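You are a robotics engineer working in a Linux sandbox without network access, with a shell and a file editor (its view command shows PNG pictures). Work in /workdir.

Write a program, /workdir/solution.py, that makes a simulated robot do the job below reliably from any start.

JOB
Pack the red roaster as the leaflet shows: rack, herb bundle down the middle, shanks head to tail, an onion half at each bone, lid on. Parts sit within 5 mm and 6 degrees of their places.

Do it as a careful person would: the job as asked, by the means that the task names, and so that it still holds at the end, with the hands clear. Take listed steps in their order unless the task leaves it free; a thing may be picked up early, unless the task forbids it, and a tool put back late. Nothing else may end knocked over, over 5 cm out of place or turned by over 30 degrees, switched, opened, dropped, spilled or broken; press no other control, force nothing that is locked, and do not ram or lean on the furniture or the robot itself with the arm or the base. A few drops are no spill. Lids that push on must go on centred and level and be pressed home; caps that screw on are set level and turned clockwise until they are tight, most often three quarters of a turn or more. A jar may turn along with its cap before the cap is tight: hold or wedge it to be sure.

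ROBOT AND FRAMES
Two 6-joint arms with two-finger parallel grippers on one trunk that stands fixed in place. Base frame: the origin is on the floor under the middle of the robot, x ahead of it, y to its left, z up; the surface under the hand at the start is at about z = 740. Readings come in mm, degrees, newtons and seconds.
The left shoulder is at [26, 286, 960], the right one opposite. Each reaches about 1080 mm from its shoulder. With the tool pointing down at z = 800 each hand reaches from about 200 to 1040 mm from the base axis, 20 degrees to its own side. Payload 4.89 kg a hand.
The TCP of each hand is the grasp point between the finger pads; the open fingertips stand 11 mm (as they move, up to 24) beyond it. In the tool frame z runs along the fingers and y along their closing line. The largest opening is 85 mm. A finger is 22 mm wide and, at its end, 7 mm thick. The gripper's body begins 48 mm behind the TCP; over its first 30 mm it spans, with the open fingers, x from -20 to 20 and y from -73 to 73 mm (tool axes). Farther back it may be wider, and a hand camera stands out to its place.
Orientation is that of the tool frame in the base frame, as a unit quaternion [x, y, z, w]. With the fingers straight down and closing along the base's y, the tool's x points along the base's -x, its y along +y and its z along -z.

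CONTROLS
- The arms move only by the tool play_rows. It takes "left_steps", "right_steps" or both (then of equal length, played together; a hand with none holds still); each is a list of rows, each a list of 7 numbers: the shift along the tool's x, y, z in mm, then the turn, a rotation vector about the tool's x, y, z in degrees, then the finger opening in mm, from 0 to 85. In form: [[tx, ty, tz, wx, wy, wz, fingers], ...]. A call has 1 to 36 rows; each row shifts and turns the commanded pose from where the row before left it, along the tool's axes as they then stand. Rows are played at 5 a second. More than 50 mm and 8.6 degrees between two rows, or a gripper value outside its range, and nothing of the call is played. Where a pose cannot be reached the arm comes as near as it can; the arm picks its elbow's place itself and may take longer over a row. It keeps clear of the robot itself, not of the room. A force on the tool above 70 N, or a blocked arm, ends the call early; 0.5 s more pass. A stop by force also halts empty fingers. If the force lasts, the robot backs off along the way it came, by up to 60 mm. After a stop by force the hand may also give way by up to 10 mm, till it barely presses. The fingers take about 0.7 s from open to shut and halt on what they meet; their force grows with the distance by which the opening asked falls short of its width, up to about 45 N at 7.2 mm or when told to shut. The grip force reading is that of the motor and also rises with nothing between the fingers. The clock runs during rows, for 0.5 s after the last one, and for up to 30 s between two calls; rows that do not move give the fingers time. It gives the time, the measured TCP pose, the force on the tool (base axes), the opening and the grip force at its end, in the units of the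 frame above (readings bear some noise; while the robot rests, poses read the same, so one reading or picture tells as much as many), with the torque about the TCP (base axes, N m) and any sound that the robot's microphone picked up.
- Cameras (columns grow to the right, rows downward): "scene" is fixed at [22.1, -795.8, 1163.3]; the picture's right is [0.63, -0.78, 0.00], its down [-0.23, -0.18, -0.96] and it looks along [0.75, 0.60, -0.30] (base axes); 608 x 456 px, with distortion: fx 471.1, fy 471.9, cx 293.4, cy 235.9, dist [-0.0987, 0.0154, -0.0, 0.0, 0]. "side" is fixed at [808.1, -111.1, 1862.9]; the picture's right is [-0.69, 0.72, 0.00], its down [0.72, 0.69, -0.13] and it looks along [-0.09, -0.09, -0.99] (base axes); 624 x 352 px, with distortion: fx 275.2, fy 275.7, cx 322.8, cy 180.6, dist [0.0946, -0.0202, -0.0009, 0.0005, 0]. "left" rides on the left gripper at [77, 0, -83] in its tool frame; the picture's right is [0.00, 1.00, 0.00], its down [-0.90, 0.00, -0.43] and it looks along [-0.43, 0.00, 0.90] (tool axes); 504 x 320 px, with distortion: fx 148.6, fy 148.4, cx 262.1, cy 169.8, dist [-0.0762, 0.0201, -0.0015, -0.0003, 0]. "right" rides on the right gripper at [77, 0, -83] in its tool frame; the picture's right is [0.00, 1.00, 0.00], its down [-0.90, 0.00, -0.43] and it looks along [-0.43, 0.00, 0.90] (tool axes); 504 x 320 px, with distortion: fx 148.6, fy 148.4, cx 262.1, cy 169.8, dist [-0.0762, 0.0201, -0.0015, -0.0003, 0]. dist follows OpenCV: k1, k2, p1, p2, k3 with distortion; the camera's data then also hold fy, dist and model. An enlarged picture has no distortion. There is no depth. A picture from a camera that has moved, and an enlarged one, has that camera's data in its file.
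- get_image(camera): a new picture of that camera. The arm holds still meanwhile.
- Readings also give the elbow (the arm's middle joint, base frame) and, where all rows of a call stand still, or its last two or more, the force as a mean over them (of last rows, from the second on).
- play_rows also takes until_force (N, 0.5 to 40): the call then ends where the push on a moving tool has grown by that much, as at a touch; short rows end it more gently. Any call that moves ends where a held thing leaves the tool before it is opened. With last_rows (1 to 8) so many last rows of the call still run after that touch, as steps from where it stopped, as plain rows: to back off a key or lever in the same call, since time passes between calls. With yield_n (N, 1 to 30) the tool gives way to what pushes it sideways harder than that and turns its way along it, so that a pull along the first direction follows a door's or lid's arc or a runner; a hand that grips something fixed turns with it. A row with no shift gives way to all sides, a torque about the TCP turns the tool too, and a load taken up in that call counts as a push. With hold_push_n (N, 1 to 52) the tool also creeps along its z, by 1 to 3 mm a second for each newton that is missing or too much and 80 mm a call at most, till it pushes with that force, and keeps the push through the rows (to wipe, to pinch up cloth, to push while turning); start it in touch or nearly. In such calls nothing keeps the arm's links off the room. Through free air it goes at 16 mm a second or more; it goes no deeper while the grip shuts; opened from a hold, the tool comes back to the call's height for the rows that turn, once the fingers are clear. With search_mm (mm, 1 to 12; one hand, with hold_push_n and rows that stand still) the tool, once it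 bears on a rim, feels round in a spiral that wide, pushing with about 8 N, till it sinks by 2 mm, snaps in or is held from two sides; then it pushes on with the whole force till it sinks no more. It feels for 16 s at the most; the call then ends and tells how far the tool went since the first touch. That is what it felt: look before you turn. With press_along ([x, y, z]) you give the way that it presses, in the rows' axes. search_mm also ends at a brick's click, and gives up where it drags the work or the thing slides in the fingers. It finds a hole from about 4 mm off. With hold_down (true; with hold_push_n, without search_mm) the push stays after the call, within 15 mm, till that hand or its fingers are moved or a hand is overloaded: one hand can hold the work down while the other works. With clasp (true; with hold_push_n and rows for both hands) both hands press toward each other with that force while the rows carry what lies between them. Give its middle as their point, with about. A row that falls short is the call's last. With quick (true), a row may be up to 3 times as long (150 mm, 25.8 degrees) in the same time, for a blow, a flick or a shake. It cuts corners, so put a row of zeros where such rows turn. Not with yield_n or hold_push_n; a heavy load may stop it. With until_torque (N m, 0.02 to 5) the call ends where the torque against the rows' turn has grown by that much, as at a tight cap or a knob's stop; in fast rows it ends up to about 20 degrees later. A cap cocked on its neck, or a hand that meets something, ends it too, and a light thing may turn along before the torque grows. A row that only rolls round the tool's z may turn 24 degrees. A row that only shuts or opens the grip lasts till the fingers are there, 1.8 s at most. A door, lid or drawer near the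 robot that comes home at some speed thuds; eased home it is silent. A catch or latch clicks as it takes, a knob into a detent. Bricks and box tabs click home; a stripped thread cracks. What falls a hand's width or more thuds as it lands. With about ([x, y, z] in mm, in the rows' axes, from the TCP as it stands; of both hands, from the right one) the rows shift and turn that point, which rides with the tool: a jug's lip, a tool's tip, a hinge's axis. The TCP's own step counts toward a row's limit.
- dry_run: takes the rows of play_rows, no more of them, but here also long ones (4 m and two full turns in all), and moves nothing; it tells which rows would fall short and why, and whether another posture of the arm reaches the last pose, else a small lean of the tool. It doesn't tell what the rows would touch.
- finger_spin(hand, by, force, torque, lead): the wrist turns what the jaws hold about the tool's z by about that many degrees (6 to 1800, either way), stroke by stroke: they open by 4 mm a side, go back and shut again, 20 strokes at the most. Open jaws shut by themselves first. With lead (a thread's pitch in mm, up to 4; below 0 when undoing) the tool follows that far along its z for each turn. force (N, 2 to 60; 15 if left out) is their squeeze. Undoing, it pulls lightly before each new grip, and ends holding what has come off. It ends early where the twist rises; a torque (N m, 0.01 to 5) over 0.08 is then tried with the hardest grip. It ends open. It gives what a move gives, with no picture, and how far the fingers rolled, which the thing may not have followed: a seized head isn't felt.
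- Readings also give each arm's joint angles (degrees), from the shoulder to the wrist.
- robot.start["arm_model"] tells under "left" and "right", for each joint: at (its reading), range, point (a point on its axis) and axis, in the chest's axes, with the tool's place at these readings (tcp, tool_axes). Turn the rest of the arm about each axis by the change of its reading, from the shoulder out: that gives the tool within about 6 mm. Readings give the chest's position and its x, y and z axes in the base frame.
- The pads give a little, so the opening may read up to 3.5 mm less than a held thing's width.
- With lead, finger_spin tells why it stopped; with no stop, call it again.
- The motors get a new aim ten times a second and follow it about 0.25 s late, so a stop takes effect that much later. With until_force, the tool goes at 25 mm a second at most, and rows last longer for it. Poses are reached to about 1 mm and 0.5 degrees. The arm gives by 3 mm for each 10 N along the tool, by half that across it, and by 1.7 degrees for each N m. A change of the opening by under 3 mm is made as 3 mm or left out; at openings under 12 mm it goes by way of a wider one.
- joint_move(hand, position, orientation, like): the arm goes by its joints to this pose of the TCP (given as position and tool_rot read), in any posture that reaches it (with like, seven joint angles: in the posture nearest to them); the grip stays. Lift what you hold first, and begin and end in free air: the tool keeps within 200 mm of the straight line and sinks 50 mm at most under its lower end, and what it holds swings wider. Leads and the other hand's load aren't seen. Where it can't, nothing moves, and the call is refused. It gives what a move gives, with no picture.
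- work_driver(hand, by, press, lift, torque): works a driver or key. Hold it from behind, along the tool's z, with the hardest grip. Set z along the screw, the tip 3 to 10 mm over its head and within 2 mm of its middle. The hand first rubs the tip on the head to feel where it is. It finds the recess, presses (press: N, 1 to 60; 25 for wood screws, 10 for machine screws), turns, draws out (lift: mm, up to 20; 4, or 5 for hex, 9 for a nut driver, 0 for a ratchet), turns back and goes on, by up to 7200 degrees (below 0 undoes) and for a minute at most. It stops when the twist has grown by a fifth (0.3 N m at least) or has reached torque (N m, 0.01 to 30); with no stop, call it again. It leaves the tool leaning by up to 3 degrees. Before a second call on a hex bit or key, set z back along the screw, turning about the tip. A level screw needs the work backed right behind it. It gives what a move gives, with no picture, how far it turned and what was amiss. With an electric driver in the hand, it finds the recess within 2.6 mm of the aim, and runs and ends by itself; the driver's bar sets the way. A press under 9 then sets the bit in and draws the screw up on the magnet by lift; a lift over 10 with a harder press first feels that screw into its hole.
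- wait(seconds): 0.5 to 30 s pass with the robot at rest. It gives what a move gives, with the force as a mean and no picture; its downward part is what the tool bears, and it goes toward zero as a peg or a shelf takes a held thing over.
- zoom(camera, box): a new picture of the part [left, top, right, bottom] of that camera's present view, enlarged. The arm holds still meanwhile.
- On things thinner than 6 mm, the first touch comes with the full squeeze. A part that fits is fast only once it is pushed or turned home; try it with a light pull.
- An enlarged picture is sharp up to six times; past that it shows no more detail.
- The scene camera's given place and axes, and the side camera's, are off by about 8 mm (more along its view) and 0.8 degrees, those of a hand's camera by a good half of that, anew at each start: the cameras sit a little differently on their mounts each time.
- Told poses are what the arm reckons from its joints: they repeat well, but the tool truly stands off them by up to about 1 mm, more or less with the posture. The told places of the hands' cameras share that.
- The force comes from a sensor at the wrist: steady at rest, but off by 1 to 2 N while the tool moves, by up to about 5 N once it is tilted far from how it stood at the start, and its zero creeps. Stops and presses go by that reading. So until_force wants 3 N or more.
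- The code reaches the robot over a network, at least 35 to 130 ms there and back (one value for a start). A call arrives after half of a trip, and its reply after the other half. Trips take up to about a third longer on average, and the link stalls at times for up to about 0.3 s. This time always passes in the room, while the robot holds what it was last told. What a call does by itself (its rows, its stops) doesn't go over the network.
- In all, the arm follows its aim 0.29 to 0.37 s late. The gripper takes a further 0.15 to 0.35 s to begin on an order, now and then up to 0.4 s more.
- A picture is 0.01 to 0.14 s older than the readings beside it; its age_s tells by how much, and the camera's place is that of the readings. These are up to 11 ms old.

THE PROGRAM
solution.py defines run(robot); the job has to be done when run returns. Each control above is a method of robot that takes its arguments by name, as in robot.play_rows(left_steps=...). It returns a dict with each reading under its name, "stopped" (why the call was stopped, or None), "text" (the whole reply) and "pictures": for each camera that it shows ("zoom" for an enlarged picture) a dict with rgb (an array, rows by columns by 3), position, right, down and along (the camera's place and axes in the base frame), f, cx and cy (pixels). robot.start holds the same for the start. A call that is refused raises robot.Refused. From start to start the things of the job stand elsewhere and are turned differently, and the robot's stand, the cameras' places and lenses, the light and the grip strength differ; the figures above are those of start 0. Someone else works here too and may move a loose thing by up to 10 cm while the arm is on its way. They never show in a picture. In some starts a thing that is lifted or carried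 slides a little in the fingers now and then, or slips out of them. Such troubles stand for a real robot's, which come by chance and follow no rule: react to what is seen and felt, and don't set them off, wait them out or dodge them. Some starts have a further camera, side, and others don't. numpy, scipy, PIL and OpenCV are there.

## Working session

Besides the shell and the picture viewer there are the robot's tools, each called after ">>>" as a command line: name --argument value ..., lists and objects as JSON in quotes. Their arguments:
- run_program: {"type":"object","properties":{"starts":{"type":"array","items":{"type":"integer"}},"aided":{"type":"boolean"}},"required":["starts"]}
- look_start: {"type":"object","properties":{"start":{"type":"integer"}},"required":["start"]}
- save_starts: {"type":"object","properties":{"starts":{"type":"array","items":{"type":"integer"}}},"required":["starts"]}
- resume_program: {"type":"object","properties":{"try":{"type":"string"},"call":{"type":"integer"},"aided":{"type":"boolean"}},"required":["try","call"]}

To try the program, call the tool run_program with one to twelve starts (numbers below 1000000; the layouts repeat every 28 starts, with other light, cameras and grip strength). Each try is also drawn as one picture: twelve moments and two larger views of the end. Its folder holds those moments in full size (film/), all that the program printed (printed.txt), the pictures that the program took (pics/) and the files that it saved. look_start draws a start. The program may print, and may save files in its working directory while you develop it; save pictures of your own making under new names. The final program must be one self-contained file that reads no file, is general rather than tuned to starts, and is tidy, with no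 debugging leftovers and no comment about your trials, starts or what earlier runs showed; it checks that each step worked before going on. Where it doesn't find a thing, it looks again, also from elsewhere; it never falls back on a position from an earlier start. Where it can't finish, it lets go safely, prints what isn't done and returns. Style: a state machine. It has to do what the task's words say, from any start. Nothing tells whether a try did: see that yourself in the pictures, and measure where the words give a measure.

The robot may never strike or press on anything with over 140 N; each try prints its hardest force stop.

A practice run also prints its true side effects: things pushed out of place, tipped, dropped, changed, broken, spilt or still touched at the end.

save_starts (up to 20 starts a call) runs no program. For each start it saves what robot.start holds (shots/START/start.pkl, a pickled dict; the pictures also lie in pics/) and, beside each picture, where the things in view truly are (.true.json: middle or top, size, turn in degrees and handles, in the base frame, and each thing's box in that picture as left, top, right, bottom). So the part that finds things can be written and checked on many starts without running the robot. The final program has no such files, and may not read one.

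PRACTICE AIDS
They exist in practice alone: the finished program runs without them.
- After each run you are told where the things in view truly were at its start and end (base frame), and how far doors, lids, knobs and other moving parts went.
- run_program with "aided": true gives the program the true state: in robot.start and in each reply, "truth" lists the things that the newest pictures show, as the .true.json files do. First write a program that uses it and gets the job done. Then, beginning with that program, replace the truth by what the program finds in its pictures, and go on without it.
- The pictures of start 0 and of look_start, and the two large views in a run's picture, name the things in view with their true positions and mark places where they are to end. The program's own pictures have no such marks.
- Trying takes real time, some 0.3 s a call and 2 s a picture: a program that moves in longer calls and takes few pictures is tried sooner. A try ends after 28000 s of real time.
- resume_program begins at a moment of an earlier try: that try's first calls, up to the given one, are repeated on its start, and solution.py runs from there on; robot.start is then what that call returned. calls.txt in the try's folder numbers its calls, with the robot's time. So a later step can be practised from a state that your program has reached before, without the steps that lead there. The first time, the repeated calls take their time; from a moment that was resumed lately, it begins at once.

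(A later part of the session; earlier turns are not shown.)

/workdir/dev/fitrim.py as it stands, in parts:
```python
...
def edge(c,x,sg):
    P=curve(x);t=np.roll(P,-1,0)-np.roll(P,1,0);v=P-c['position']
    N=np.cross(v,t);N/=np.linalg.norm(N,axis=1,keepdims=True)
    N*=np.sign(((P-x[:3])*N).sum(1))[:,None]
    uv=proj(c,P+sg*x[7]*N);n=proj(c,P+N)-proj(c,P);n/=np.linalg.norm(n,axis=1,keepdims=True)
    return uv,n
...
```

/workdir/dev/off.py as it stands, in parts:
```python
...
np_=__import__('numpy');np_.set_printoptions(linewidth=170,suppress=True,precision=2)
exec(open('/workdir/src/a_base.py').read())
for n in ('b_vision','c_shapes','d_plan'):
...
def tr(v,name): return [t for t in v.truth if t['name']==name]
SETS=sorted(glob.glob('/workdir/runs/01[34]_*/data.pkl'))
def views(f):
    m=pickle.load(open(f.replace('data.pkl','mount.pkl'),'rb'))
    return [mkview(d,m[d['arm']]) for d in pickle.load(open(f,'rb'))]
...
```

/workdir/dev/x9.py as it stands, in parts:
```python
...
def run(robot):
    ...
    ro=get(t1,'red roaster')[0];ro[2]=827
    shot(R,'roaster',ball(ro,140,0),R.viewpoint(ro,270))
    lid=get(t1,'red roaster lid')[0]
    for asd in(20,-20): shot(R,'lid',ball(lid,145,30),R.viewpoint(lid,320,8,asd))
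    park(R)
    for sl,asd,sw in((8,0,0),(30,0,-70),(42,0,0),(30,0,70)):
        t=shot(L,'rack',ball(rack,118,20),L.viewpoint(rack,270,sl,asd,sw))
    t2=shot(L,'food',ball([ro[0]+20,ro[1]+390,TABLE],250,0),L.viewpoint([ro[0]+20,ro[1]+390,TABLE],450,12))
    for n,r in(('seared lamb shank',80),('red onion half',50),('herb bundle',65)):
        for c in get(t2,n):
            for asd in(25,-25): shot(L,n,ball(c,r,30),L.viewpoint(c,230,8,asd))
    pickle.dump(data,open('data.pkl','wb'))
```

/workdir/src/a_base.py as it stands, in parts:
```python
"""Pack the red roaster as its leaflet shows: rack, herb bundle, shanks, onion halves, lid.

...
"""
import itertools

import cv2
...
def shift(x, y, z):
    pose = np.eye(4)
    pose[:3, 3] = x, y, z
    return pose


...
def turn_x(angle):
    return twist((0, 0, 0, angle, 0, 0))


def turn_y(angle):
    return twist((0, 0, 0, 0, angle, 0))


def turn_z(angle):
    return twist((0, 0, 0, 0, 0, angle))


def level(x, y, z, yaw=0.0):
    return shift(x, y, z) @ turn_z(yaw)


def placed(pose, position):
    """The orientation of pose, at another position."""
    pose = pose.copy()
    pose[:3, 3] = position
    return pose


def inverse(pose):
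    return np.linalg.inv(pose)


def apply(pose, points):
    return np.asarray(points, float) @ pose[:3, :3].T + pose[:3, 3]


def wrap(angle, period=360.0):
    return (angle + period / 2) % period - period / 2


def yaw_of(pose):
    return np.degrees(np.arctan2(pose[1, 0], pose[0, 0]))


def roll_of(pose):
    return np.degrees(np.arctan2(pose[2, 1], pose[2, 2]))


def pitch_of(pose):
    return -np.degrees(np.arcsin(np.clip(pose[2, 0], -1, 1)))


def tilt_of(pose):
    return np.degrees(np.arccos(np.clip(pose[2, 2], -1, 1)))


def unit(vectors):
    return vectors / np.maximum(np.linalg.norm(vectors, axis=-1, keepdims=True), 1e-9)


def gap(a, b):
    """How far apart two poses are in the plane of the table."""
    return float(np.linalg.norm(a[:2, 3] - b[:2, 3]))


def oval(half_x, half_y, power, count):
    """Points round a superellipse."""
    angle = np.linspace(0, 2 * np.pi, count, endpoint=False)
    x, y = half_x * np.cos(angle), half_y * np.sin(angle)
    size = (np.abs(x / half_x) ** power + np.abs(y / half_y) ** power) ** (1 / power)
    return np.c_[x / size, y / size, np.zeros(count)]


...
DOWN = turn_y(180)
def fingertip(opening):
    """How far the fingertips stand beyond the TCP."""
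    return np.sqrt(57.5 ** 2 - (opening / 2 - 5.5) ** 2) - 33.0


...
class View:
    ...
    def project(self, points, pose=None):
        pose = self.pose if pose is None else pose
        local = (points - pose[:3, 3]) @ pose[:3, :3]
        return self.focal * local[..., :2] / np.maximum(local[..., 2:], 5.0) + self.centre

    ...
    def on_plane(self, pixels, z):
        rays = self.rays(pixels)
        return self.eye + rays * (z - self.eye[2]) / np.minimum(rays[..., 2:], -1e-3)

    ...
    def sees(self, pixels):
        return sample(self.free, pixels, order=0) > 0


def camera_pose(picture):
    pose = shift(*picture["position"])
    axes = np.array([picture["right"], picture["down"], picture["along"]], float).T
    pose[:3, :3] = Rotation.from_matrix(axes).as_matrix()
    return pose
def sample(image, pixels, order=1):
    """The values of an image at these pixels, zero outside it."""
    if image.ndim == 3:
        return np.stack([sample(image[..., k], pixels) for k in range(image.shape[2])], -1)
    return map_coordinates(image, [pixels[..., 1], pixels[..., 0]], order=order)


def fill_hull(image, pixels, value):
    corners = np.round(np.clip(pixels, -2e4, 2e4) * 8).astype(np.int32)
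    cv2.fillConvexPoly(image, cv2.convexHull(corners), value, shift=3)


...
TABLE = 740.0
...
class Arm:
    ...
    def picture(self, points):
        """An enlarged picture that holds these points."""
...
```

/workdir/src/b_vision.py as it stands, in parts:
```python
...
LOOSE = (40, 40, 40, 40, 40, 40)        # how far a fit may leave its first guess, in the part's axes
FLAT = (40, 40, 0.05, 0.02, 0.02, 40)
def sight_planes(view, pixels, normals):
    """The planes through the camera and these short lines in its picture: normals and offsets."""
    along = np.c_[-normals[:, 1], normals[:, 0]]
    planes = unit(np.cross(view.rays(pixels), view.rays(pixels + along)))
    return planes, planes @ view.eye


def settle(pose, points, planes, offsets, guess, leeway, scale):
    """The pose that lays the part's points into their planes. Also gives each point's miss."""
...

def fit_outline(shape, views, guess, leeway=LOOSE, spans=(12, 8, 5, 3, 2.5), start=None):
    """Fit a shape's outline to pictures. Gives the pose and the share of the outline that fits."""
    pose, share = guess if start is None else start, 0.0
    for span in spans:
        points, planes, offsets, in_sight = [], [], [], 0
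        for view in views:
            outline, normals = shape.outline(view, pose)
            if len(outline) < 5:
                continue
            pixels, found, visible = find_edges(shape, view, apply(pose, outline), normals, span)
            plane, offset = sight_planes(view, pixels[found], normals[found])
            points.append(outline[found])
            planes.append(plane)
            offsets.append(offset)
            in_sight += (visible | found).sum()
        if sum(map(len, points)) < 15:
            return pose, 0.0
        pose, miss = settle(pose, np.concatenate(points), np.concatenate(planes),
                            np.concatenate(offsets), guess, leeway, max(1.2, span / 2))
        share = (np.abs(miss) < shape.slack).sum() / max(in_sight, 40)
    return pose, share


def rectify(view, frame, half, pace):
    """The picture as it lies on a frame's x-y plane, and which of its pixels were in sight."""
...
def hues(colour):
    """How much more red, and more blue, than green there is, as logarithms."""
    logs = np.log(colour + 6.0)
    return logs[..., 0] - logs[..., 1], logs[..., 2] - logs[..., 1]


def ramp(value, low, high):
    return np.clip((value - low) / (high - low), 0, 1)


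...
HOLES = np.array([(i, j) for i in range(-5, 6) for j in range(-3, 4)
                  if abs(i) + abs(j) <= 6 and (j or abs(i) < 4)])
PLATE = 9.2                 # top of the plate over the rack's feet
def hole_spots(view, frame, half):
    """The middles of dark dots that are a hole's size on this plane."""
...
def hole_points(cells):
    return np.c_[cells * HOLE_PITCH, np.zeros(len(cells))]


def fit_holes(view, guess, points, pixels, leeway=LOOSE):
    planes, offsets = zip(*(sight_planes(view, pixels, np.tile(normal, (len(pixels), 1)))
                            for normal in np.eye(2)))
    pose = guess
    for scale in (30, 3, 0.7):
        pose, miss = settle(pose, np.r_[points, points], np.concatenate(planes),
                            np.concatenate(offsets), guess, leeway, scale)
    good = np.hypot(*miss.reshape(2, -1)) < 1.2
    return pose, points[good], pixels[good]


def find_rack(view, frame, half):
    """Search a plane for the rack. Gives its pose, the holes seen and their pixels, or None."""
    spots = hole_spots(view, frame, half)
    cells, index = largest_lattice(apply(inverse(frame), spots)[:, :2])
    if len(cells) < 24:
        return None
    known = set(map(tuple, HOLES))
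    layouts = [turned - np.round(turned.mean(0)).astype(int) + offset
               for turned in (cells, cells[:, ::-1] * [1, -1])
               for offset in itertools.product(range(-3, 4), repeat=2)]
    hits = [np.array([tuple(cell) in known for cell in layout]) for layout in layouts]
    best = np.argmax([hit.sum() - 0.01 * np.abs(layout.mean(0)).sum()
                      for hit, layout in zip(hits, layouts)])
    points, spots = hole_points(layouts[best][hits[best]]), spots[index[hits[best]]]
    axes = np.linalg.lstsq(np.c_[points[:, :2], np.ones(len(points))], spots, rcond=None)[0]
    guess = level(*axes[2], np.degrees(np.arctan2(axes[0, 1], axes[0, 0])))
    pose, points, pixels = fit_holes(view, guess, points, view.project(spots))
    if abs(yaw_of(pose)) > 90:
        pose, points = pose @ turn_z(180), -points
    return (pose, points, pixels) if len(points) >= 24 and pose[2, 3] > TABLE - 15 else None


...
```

```bash
cd /workdir && cat > src/c_shapes.py <<'E'


# ---------------------------------------------------------------------------------------------
# Colours

def redness(image):
    red, blue = hues(image)
    return ramp(red, 0.45, 0.75) * ramp(blue, 0.25, 0.1)


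def purpleness(image):
    red, blue = hues(image)
    return ramp(red + blue, 0.25, 0.55) * ramp(blue, 0.0, 0.12)


def disc(radius):
    return cv2.getStructuringElement(cv2.MORPH_ELLIPSE, (2 * int(radius) + 1,) * 2)


def dip(chart, width):
    """How far a map lies under its surroundings, in patches up to this many pixels wide."""
    return cv2.morphologyEx(cv2.GaussianBlur(chart, (0, 0), 0.5 + width / 40), cv2.MORPH_CLOSE,
                            disc(width / 2), borderType=cv2.BORDER_REPLICATE) - chart


def brownness(image, pace):
    """Patches of brown or green on a paler and greyer ground."""
    blue = hues(cv2.GaussianBlur(image, (0, 0), 2 / pace))[1]
    contrast = dip(np.log(image.min(2) + 6.0), 90 / pace) + 1.5 * dip(blue, 90 / pace)
    return ramp(contrast, 0.6, 1.0) * ramp(blue, -0.05, -0.2) * (1 - redness(image))


# ---------------------------------------------------------------------------------------------
# Shapes: how each kind of thing looks, what room it takes and how it can be held

BOARD = 12.0                # top of the prep board over the table
RACK_FOOT = 4.0             # floor of the roaster over the table

Grip = namedtuple("Grip", "hold width cost")    # hold: the tool's pose in the part's frame


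def pinch(point, width, depth, lean=0.0, pitch=0.0, yaw=0.0, cost=0.0):
    """The grip whose fingertips pass a point by this depth."""
    axes = shift(*point) @ turn_x(lean) @ turn_y(pitch) @ turn_z(yaw) @ DOWN
    return Grip(axes @ shift(0, 0, depth - fingertip(width)), width, cost)


def curve_normals(pixels):
    """The outward normals of a closed curve in a picture."""
    along = unit(np.roll(pixels, -1, 0) - np.roll(pixels, 1, 0))
    normals = np.c_[along[:, 1], -along[:, 0]]
    return normals * np.sign(((pixels - pixels.mean(0)) * normals).sum())


def beyond(*overshoots):
    """The signed distance from a solid, given how far points lie past each of its faces."""
    overshoots = np.array(overshoots)
    return np.linalg.norm(np.maximum(overshoots, 0), axis=0) + np.minimum(overshoots.max(0), 0)


def box_distance(points, middle, half):
    return beyond(*(np.abs(points - middle) - half).T)


def oval_distance(points, half_x, half_y, power=3.1):
    x, y = np.abs(points[:, 0]) / half_x + 1e-6, np.abs(points[:, 1]) / half_y + 1e-6
    size = (x ** power + y ** power) ** (1 / power)
    return (size - 1) / np.hypot((x / size) ** (power - 1) / half_x, (y / size) ** (power - 1) / half_y)


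class Shape:
    rest = 0.0              # height of the frame over what the part rests on
    sight = 0.0             # height, in the frame, of the plane in which the part is looked for
    band = (4, 12)          # the strip round its plan that should look different from it
    period = 180            # the turn about z after which it is the same again
    supports = (0.0,)       # heights over the table that it may rest on
    leeway = LOOSE
    least_share = 0.5       # of its outline, that has to fit the pictures
    firm = True             # whether it may be gripped with full force
    touch = 10.0            # N that show it has been set down

    @staticmethod
    def pallor(colour):
        """What rises across the outline, from the part to its ground."""
        return colour[..., 1:].min(-1)

    def turns(self):
        return [turn_z(yaw) for yaw in range(0, 360, self.period)]

    def hide(self, view, pose):
        """The view with this part marked as out of sight."""
        return view

    def fit(self, views, guess, leeway, spans=(10, 7, 4, 3, 2.5)):
        return fit_outline(self, views, guess, leeway, spans)

    def measure(self, views, guess):
        return self.fit(views, guess, self.leeway)

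    def candidates(self, view, middle, half):
        """Level poses near a point, at its height, that suit the picture; the best come first."""
        pace, extent = 2.0, np.abs(self.plan).max() + self.band[1]
        frame = shift(middle[0], middle[1], middle[2] + self.sight)
        image, in_sight, points = rectify(view, frame, (half + extent,) * 2, pace)
        inside, around = (np.where(in_sight, chart, blind).astype(np.float32)
                          for chart, blind in zip(self.maps(image, pace), (0.2, 0.4)))
        size = int(extent / pace) + 1
        yaws = np.arange(0, self.period, 4 if extent > 100 else 10)
        scores = []
        for yaw in yaws:
            stamp = np.zeros((2 * size + 1,) * 2, np.uint8)
            corners = (self.plan @ turn_z(yaw)[:2, :2].T / pace + size) * 8
            cv2.fillPoly(stamp, [np.round(corners).astype(np.int32)], 1, shift=3)
            away = cv2.distanceTransform(1 - stamp, cv2.DIST_L2, 3) * pace
            band = (away > self.band[0]) & (away <= self.band[1])
            scores.append(cv2.filter2D(inside, -1, stamp / stamp.sum())
                          - cv2.filter2D(around, -1, band / band.sum()))
        best, turn = np.max(scores, 0), np.argmax(scores, 0)
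        best[(np.abs(points - frame[:3, 3])[..., :2] > half).any(-1)] = -1
        found = []
        while best.max() > 0.3 and len(found) < 4:
            peak = np.unravel_index(np.argmax(best), best.shape)
            found.append(level(*points[peak][:2], middle[2], yaws[turn[peak]]))
            local = apply(inverse(found[-1]), points)[..., :2]
            best[(np.abs(local) < np.abs(self.plan).max(0) + 8).all(-1)] = -1
        return found

    def is_level(self, pose):
        return tilt_of(pose) < 3.5

    def flattened(self, pose):
        """The exact pose, if this one shows the part level on a known support; else None."""
        height = pose[2, 3] - self.rest - TABLE
        support = min(self.supports, key=lambda known: abs(known - height))
        if abs(support - height) > 4.5 or not self.is_level(pose):
            return None
        return level(pose[0, 3], pose[1, 3], TABLE + support + self.rest, yaw_of(pose))

    def righted(self, pose):
        """The pose, at the origin and without yaw, in which to lay the part on the table."""
        return shift(0, 0, self.rest)


class Roaster(Shape):
    """Known by the inner edge of its red rim. The frame lies in its foot, x along its length."""

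    name, size, slack, sight, band = "roaster", 145.0, 1.0, 87.3, (0, 7)
    leeway = FLAT
    points = oval(120.4, 85.6, 3.09, 160) + [0, 0, sight]
    plan = points[:, :2]

    def outline(self, view, pose):
        return self.points, -curve_normals(view.project(apply(pose, self.points)))

    def maps(self, image, pace):
        line = np.maximum(redness(image), ramp(dip(-hues(image)[0], 12 / pace), 0.06, 0.16))
        return 1 - redness(image), 1 - cv2.dilate(line, disc(3 / pace))

    def measure(self, views, guess):
        return self.fit(views, placed(guess, (guess[0, 3], guess[1, 3], TABLE)), FLAT)

    def distance(self, points):
        flare = 0.1 * np.clip(points[:, 2], 0, 88)
        wall = np.abs(oval_distance(points, 111.6 + flare, 76.8 + flare) - 2.3) - 2.3
        return np.minimum(beyond(wall, points[:, 2] - 88),
                          box_distance(np.abs(points), (133, 0, 76), (12, 36, 7)))


class Lid(Shape):
    """Known by the bead round its edge. The frame lies in its foot, x along its length."""

    name, size, slack, sight, band = "lid", 130.0, 1.5, 9.3, (3, 14)
    supports, touch = (0.0, 80.0), 12.0
    points = oval(121.4, 86.4, 3.15, 160) + [0, 0, sight]
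    plan = oval(126.3, 91.3, 3.15, 60)[:, :2]

    @staticmethod
    def pallor(colour):
        return 150 * (colour[..., 1] + 4) / (colour[..., 0] + 4)

    def outline(self, view, pose):
        pixels = view.project(apply(pose, self.points))
        normals = curve_normals(pixels)
        return self.points - 4.9 * sight_planes(view, pixels, normals)[0] @ pose[:3, :3], normals

    def maps(self, image, pace):
        return (redness(image),) * 2

    def is_level(self, pose):
        return tilt_of(pose) < 2.0

    def distance(self, points):
        return np.minimum(beyond(oval_distance(points, 126.3, 91.3), points[:, 2] - 34),
                          box_distance(points, (0, 0, 40), (19, 19, 20)))

    def grips(self, pose):
        return [pinch((0, 0, 52), 37.5, 18, yaw=yaw, cost=0.3 * (yaw != 0)) for yaw in (0, 90)]


class Rack(Shape):
    """Known by its holes. The frame lies in the top of its plate, x along its length."""

    name, size, rest, supports, touch = "rack", 115.0, PLATE, (0.0, RACK_FOOT), 9.0

    def candidates(self, view, middle, half):
        found = find_holes(view, shift(*middle), (half + self.size,) * 2)
        return [found[0]] if found else []

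    def fit(self, views, guess, leeway, spans=None):
        sightings = []
        for view in views:
            spots = hole_spots(view, guess, (self.size, 80))
            if len(spots):
                points = hole_points(HOLES)
                miss, index = cKDTree(spots).query(apply(guess, points))
                sightings.append((view, points[miss < 7], view.project(spots[index[miss < 7]])))
        if sum(len(points) for _, points, _ in sightings) < 8:
            return guess, 0.0
        pose, good = fit_holes(sightings, guess, leeway)
        in_sight = sum(view.sees(view.project(apply(pose, hole_points(HOLES)))).sum() for view in views)
        return pose, good.sum() / max(in_sight, 15)

    def is_level(self, pose):
        return tilt_of(pose) < 1.5

    def distance(self, points):
        return box_distance(np.abs(points), (79, 0, 26), (13, 2, 27))

    def grips(self, pose):
        return [pinch((-79, 0, 30), 4.0, 14, yaw=yaw) for yaw in (0, 180)]


class Food(Shape):
    """A solid of rings round an axis, with the frame in its middle.

    A ring is its place on the axis, its radius, and the radius's waves: cos, sin and cos 2.
    """

    supports, firm, touch = (0.0, BOARD), False, 3.5
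    axis, rings = np.eye(4), ()

    def __init__(self):
        rings = np.array([ring + (0,) * (5 - len(ring)) for ring in self.rings], float)
        run = np.r_[0, np.cumsum(np.hypot(*np.diff(rings[:, :2], axis=0).T))]
        self.profile = np.stack([np.interp(np.linspace(0, run[-1], int(run[-1] / 2)), run, column)
                                 for column in rings.T], 1)
        self.angles = np.arange(0.0, 360.0, 5.0)
        cos, sin = np.cos(np.radians(self.angles)), np.sin(np.radians(self.angles))
        radii = self.profile[:, 1:] @ [np.ones_like(cos), cos, sin, cos * cos - sin * sin]
        along = self.profile[:, :1] + np.zeros_like(radii)
        self.skin = apply(self.axis, np.stack([along, radii * cos, radii * sin], -1))
        self.skin[..., 2] = np.maximum(self.skin[..., 2], -self.rest)
        self.points = self.skin.reshape(-1, 3)
        self.plan = cv2.convexHull(self.points[:, :2].astype(np.float32))[:, 0]
        self.size = float(np.linalg.norm(self.points, axis=1).max())

    def ring(self, along):
        """The radius at places on the axis, and the two offsets of the ring's middle."""
        return [np.interp(along, self.profile[:, 0], column) for column in self.profile.T[1:4]]

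    def silhouette(self, view, pose):
        pixels = view.project(apply(pose, self.skin))
        mask = np.zeros(view.free.shape, np.uint8)
        for ring in range(0, len(pixels) - 1, 2):
            fill_hull(mask, pixels[ring:ring + 3].reshape(-1, 2), 1)
        return mask, pixels.reshape(-1, 2)

    def hide(self, view, pose):
        view = copy.copy(view)
        view.free = view.free * (1 - self.silhouette(view, pose)[0])
        return view

    def outline(self, view, pose):
        mask, pixels = self.silhouette(view, pose)
        contours = cv2.findContours(mask, cv2.RETR_EXTERNAL, cv2.CHAIN_APPROX_NONE)[0]
        if not contours or len(max(contours, key=len)) < 30:
            return np.zeros((0, 3)), np.zeros((0, 2))
        curve = gaussian_filter1d(max(contours, key=len)[:, 0] * 1.0, 3, axis=0, mode="wrap")
        normals = curve_normals(curve)
        keep = np.nonzero(((curve > 3) & (curve < view.size - 4)).all(1))[0][::1 + len(curve) // 200]
        nearest = cKDTree(pixels).query(curve[keep] + 12 * normals[keep])[1]
        return self.points[nearest], normals[keep]

    def distance(self, points):
        along, y, z = apply(self.axis.T, points).T
        radius, middle_y, middle_z = self.ring(along)
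        return beyond(np.hypot(y - middle_y, z - middle_z) - radius - 1.0,
                      np.abs(along) - self.profile[-1, 0])


class Shank(Food):
    """x runs to the bone; upright, the herb crust lies between +y and +z."""

    name, slack, period, rest, least_share = "shank", 2.0, 360, 26.0, 0.42
    leeway = (40, 40, 40, 0.02, 20, 40)
    rings = (
        (-62.5, 4.2, 0.2, -2.0), (-59, 12.3, 1.0, -2.8), (-55, 17.0, 1.1, -3.4, -0.5),
        (-50, 20.3, 1.2, -3.0, -0.9), (-44, 23.4, 1.2, -2.8, -1.1), (-37, 24.8, 0.8, -2.9, -1.6),
        (-30, 25.4, 0.6, -3.5, -1.3), (-22, 26.1, 1.2, -3.7, -0.3), (-14, 24.7, 1.2, -2.7, -0.3),
        (-6, 22.7, 1.8, -1.6, -0.8), (2, 20.0, 1.4, -1.9, -1.2), (10, 17.7, 0.9, -2.3, -1.0),
        (18, 15.4, -0.2, -2.9), (26, 13.0, 1.0, -3.3), (34, 10.9, 2.8, -3.5), (41, 9.5, 1.5, -2.7),
        (46, 7.7, 1.6, -2.5), (50, 5.3, 1.2, -3.6), (54, 5.2, 1.1, -4.0), (58, 6.6, 1.1, -4.2),
        (62.5, 6.7, 1.2, -4.0),
    )

    def maps(self, image, pace):
        return (brownness(image, pace),) * 2

    def crust_turn(self, views, pose):
        """The turn about x that lays the model's crust on the one seen."""
        skin = self.skin[(self.profile[:, 0] > -50) & (self.profile[:, 0] < 28)]
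        points, outward = apply(pose, skin), unit(skin * [0, 1, 1]) @ pose[:3, :3].T
        votes = np.zeros(len(self.angles))
        for view in views:
            pixels = view.project(points)
            facing = ramp((outward * unit(view.eye - points)).sum(-1), 0.2, 0.6) * view.sees(pixels)
            red, blue = np.subtract(hues(sample(view.colour, pixels)), view.cast()[:, None, None])
            votes += (facing * ramp(blue, 0.0, -0.25) * np.clip((0.14 - red) / 0.1, -1, 1)).sum(0)
        turns = np.arange(-180.0, 180.0)
        crust = ramp(np.abs(wrap(self.angles - 45 - turns[:, None])), 58, 42)
        return turn_x(turns[np.argmax(crust @ votes)])

    def measure(self, views, guess):
        pose, share = self.fit(views, guess, self.leeway)
        return self.fit(views, pose @ self.crust_turn(views, pose), self.leeway, (6, 4, 2.5))

    def is_level(self, pose):
        return abs(roll_of(pose)) < 14 and abs(pitch_of(pose)) < 3

    def righted(self, pose):
        """A shank on its side is rolled back in steps that the wrist can lean through."""
        roll = roll_of(pose)
        rolled = turn_x(0.0 if abs(roll) < 58 else roll - np.sign(roll) * min(56, abs(roll) / 2 + 12))
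        return shift(0, 0, -apply(rolled, self.points)[:, 2].min()) @ rolled

    def grips(self, pose):
        found = []
        for along, lean, pitch, depth, yaw in itertools.product(
                (-22, -8, 5, 15), np.arange(-28, 29, 7), (0, -12, 12, -25, 25), (4, 8), (0, 180)):
            lean = lean - roll_of(pose)
            middle = np.r_[along, self.ring(along)[1:]]
            axes = turn_x(lean) @ turn_y(pitch)
            local = (self.points - middle) @ axes[:3, :3]
            across = local[(np.abs(local[:, 0]) < 11) & (local[:, 2] > -depth), 1]
            middle += axes[:3, 1] * (across.max() + across.min()) / 2
            cost = 0.03 * abs(along + 20) + 0.1 * (8 - depth)
            found.append(pinch(middle, np.ptp(across) + 1.5, depth, lean, pitch, yaw, cost))
        return found


class Onion(Food):
    """z runs from the flat base up to the cut face."""

    name, slack, period, rest, axis = "onion half", 1.2, 10, 14.0, turn_y(-90)
    leeway, least_share = (40, 40, 40, 15, 15, 0.02), 0.45
    rings = ((-14, 20.7), (-9, 22.0), (-4, 22.2), (0, 21.4), (4, 20.3), (9, 18.2), (14, 14.5))
    face = oval(14.4, 14.4, 2, 48) + [0, 0, 14]

    def outline(self, view, pose):
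        """The outline of the skin, and the edge of the cut face where skin shows beyond it."""
        points, normals = super().outline(view, pose)
        eye = unit(apply(inverse(pose), view.eye))
        skin = points[:, 2] < 12
        shows = (unit(self.face + [0, 0, 4]) @ eye > 0.25) & (eye[2] > 0.4)
        inward = -curve_normals(view.project(apply(pose, self.face)))
        return np.r_[points[skin], self.face[shows]], np.r_[normals[skin], inward[shows]]

    def maps(self, image, pace):
        purple = purpleness(image)
        pink = ramp(np.add(*hues(image)), 0.06, 0.16) * cv2.dilate(purple, disc(25 / pace))
        return pink * (1 - redness(image)), purple

    def is_level(self, pose):
        return tilt_of(pose) < 5

    def grips(self, pose):
        return [pinch((along, 0, -6), width, 8 - height, lean, pitch,
                      cost=0.15 * (height - 5) + 0.2 * abs(along))
                for (height, width), lean, pitch, along in itertools.product(
                    ((5, 45.5), (10, 45.0), (15, 42.5)), (0, -4, 4), (0, -10, 10, -22), (0, 4))]


class Herb(Food):
    """x runs along the bundle."""

    name, slack, rest, band = "herb bundle", 1.5, 9.0, (4, 18)
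    leeway = (40, 40, 40, 0.02, 20, 40)
    rings = ((-45, 4.0), (-41, 6.8), (-36, 8.8), (36, 8.8), (41, 6.8), (45, 4.0))

    def maps(self, image, pace):
        brown = brownness(image, pace)
        green = brown * ramp(np.add(*hues(image)), -0.2, -0.4)
        return brown * cv2.dilate(green, disc(4 / pace)), brown

    def grips(self, pose):
        return [pinch((along, 0, 0), 19.5, depth, lean, pitch, cost=0.06 * abs(along) + 0.4 * (5 - depth))
                for along, lean, pitch, depth in itertools.product(
                    (0, -12, 12, -24, 24), (0, -7, 7, -14, 14), (0, -12, 12, -24, 24, -36, 36), (5, 2.5))]


ROASTER, LID, RACK, SHANK, ONION, HERB = Roaster(), Lid(), Rack(), Shank(), Onion(), Herb()


def crossing(views, points):
    """Where two cameras' lines of sight through these points meet, and by how much they miss."""
    first, second = (unit(point - view.eye) for view, point in zip(views, points))
    far = np.linalg.lstsq(np.c_[first, -second], views[1].eye - views[0].eye, rcond=None)[0]
    ends = views[0].eye + far[0] * first, views[1].eye + far[1] * second
    return (ends[0] + ends[1]) / 2, np.linalg.norm(ends[0] - ends[1])


def locate(shape, views, middle, half):
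    """Every pose near a point in which two pictures show this shape: (pose, share), best first."""
    found, lift = [], np.array([0, 0, shape.sight])
    for support in shape.supports if np.ptp(shape.supports) > 20 else [np.mean(shape.supports)]:
        place = middle[0], middle[1], TABLE + support + shape.rest
        for first, second in itertools.product(*(shape.candidates(view, place, half) for view in views)):
            point, miss = crossing(views, (first[:3, 3] + lift, second[:3, 3] + lift))
            if miss < 10 and -20 < point[2] - shape.sight - place[2] < 90:
                found.append(shape.measure(views, placed(first, point - lift)))
    return sorted((fit for fit in found if fit[1] > shape.least_share
                   and fit[0][2, 3] > TABLE + shape.rest - 8), key=lambda fit: -fit[1])
E
python3 - <<'E'
s=open('/workdir/src/a_base.py').read()
s=s.replace("import itertools\n","import copy\nimport functools\nimport itertools\nfrom collections import namedtuple\n")
s=s.replace('''        return sample(self.free, pixels, order=0) > 0
''','''        return sample(self.free, pixels, order=0) > 0

    def cast(self):
        """The hues of the palest parts of the picture, which should be grey."""
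        pale = self.colour.min(2)
        return np.array(hues(np.median(self.colour[pale >= np.percentile(pale, 70)], 0)))
''')
open('/workdir/src/a_base.py','w').write(s)
s=open('/workdir/src/b_vision.py').read()
old=s[s.index("def fit_holes("):s.index("def find_rack(")]
new='''def fit_holes(sightings, guess, leeway=LOOSE):
    """The rack's pose from sightings (view, holes, their pixels), and which holes fit it."""
    planes, offsets = zip(*(sight_planes(view, pixels, np.tile(normal, (len(pixels), 1)))
                            for normal in np.eye(2) for view, _, pixels in sightings))
    points = np.concatenate([holes for _, holes, _ in sightings] * 2)
    pose = guess
    for scale in (30, 3, 0.7):
        pose, miss = settle(pose, points, np.concatenate(planes), np.concatenate(offsets),
                            guess, leeway, scale)
    return pose, np.hypot(*miss.reshape(2, -1)) < 1.5


'''
s=s.replace(old,new).replace("def find_rack(","def find_holes(")
s=s.replace('''    pose, points, pixels = fit_holes(view, guess, points, view.project(spots))
''','''    pose, good = fit_holes([(view, points, view.project(spots))], guess)
    points, pixels = points[good], view.project(spots[good])
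''').replace("pose[2, 3] > TABLE - 15","pose[2, 3] > TABLE - 25")
s=s.replace("def fit_outline(shape, views, guess, leeway=LOOSE, spans=(12, 8, 5, 3, 2.5), start=None):","def fit_outline(shape, views, guess, leeway, spans):").replace("pose, share = guess if start is None else start, 0.0","pose, share = guess, 0.0")
open('/workdir/src/b_vision.py','w').write(s)
E
cat > dev/t7.py <<'E'
exec(open('/workdir/dev/off.py').read())
KINDS={'red roaster':ROASTER,'red roaster lid':LID,'seared lamb shank':SHANK,'red onion half':ONION,'herb bundle':HERB,'roasting rack':RACK}
def tpose(t):
    c=list(t['centre']);n=t['name']
    if 'roaster' in n: c[2]=t['foot_top_z'][0]
    if 'rack' in n: c[2]=t['foot_top_z'][0]+PLATE
    return level(*c,t['yaw']+(0 if 'shank' in n else 90))
if __name__=='__main__':
  for f in SETS:
    V=views(f);print(f[-16:-9])
    tests=[((1,13),n,(850,200),330) for n in('seared lamb shank','red onion half','herb bundle')]+[((7,8),'red roaster lid',None,120),((3,5),'roasting rack',None,100),((0,6),'red roaster',None,100)]+[((i,i+1),V[i].label,0,50) for i in range(14,24,2)]
    o=''
    for I,n,mid,half in tests:
        s=KINDS[n];vs=[V[i] for i in I];t0=time.time()
        if mid is None: mid=tr(V[0],n)[0]['centre']
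        elif mid==0: mid=vs[0].on_plane(vs[0].size/2,765)
        o+=' | '+s.name
        for p,sh in locate(s,vs,mid,half):
            T=min((tpose(t) for t in tr(V[13 if I[0] in(1,) or I[0]>13 else 0],n)),key=lambda T:gap(T,p))
            o+=' %.2f'%sh+('(%.0f,%.0f,%.0f%s)'%(gap(T,p),p[2,3]-T[2,3],wrap(yaw_of(p)-yaw_of(T),s.period) if s is not ONION else 0,'' if s.flattened(p) is not None else '~') if gap(T,p)<25 else '[X]')
        if s is ROASTER: o+='\n'
    print(o)
E
python3 dev/t7.py
```

```text
start30
 | shank 1.00(2,-3,-1~) 0.87(2,5,-0~) | onion half 0.96(2,3,0) 0.84(2,-0,0) | herb bundle 0.99(1,1,0) | lid 0.97(1,1,-0) | rack 0.96(0,1,-1) | roaster 0.94(1,-0,0)
 | shank 0.86(3,-1,0~) | shank 0.97(2,0,0) | onion half 0.89(2,0,0) | onion half 0.88(3,1,0) | herb bundle 0.95(2,-0,-0)
start56
 | shank 1.00(1,-0,-1~) 0.98(1,-2,0~) | onion half 0.79(1,1,0~) 0.68(1,0,0) | herb bundle 0.98(3,-2,7~) | lid 0.92(1,-0,0) | rack 0.96(1,0,-1) | roaster 0.94(1,-0,-0)
 | shank 0.97(1,-1,-0) | shank 0.97(1,-1,-0) | onion half 0.87(1,-2,0~) | onion half 0.75(1,-1,0) | herb bundle 0.81(5,6,2~)
start61
 | shank 0.99(2,0,0) 0.94(1,0,-1~) | onion half 0.77(3,0,0) 0.58(2,-1,0~) | herb bundle 0.94(3,0,-0) 0.62[X] 0.56[X] | lid 1.00(2,-0,-0) | rack 0.96(1,0,-1) | roaster 0.69(1,-0,-0)
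 | shank 0.99(1,0,-0) | shank 0.98(2,1,-0) | onion half 0.91(1,0,0) | onion half 0.80(2,-0,0~) | herb bundle 0.91(1,-0,0)
start62
 | shank 0.96(4,11,-1~) 0.91(1,-2,-0~) | onion half 0.94(3,1,0) 0.92(3,5,0~) | herb bundle 0.99(7,7,6~) | lid 0.78(2,1,1) | rack 0.96(1,0,1) | roaster 0.93(1,-0,1)
 | shank 0.96(1,-1,-0) | shank 0.92(1,1,-0~) | onion half 0.91(1,-0,0) | onion half 0.91(1,-2,0) | herb bundle 0.79(3,3,-1)
start63
 | shank 1.00(2,-5,0~) 0.97(2,-2,-0) | onion half 0.68(2,-3,0) 0.68(2,-3,0) | herb bundle 0.98(2,-1,-1) | lid 1.00(2,0,-0) | rack 0.94(2,-0,-0) | roaster 0.73(1,-0,0)
 | shank 0.99(2,0,-0) | shank 0.98(1,1,-0) | onion half 0.78(2,-0,0) | onion half 0.85(2,0,0) | herb bundle 0.95(2,-0,0)
start64
 | shank 1.00(3,-6,-2~) | onion half 0.73(1,2,0) 0.69(2,0,0~) | herb bundle 0.99(3,-1,3~) | lid 0.92(0,-1,0) | rack 0.96(0,-0,0) | roaster 0.75(1,-0,1)
 | shank 0.44(13,-4,5~) | shank 0.98(1,0,-0) | onion half 0.83(1,0,0) | onion half 0.82(1,0,0) | herb bundle 0.91(1,0,0)
start71
 | shank 0.99(3,-8,1) 0.98(2,-8,1) | onion half 0.65(4,-5,0~) 0.63(5,-5,0~) | herb bundle 0.95(5,-7,-0~) | lid 0.98(1,0,-0) | rack 0.89(0,-0,0) | roaster 0.74(1,0,0)
 | shank 0.93(1,-3,1) | shank 0.92(1,-2,1) | onion half 0.71(3,-1,0) | onion half 0.73(2,-3,0) | herb bundle 0.87(1,-0,0)
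start72
 | shank 0.91(3,3,1~) 0.83(1,3,1~) | onion half 0.74(1,-2,0) 0.68(1,-4,0) | herb bundle 0.96(2,-7,0~) 0.56[X] | lid 0.75(0,-0,0~) | rack 0.95(0,1,1) | roaster 0.74(1,-0,1)
 | shank 0.95(1,-1,1) | shank 0.85(3,-1,0~) | onion half 0.73(2,-1,0) | onion half 0.72(2,-1,0) | herb bundle 0.86(2,-0,0)
start75
 | shank 0.98(2,-5,-1~) 0.55[X] | onion half 0.77(2,6,0~) 0.69(0,1,0) | herb bundle 1.00(1,-1,-4~) 0.62[X] 0.54[X] | lid 1.00(2,1,-0) | rack 0.96(0,1,-0) | roaster 0.81(1,0,-0)
 | shank 0.94(1,-1,1) | shank 0.96(1,1,0~) | onion half 0.86(1,0,0) | onion half 0.84(1,0,0) | herb bundle 0.94(1,0,-0)
start77
 | shank 0.97(2,-2,1~) | onion half 0.93(1,-1,0~) 0.81(2,-1,0) | herb bundle 0.91(1,-4,4~) | lid 0.93(1,0,-0) | rack 0.96(0,-0,0) | roaster 0.78(1,-0,0)
 | shank 0.81(2,0,0~) | shank 0.97(1,0,0) | onion half 0.82(2,0,0) | onion half 0.85(1,1,0) | herb bundle 0.93(1,-1,-0)
start81
 | shank 1.00(2,-3,0) 0.99(2,-2,1) | onion half 0.88(2,-0,0) 0.73(2,-0,0) | herb bundle 0.98(2,-1,-1~) | lid 1.00(2,-0,-0) | rack 0.96(2,-0,-0) | roaster 0.71(1,0,0)
 | shank 0.98(2,1,-0) | shank 0.97(2,0,-0) | onion half 0.92(1,-0,0) | onion half 0.75(1,1,0) | herb bundle 0.93(1,0,-1~)
```

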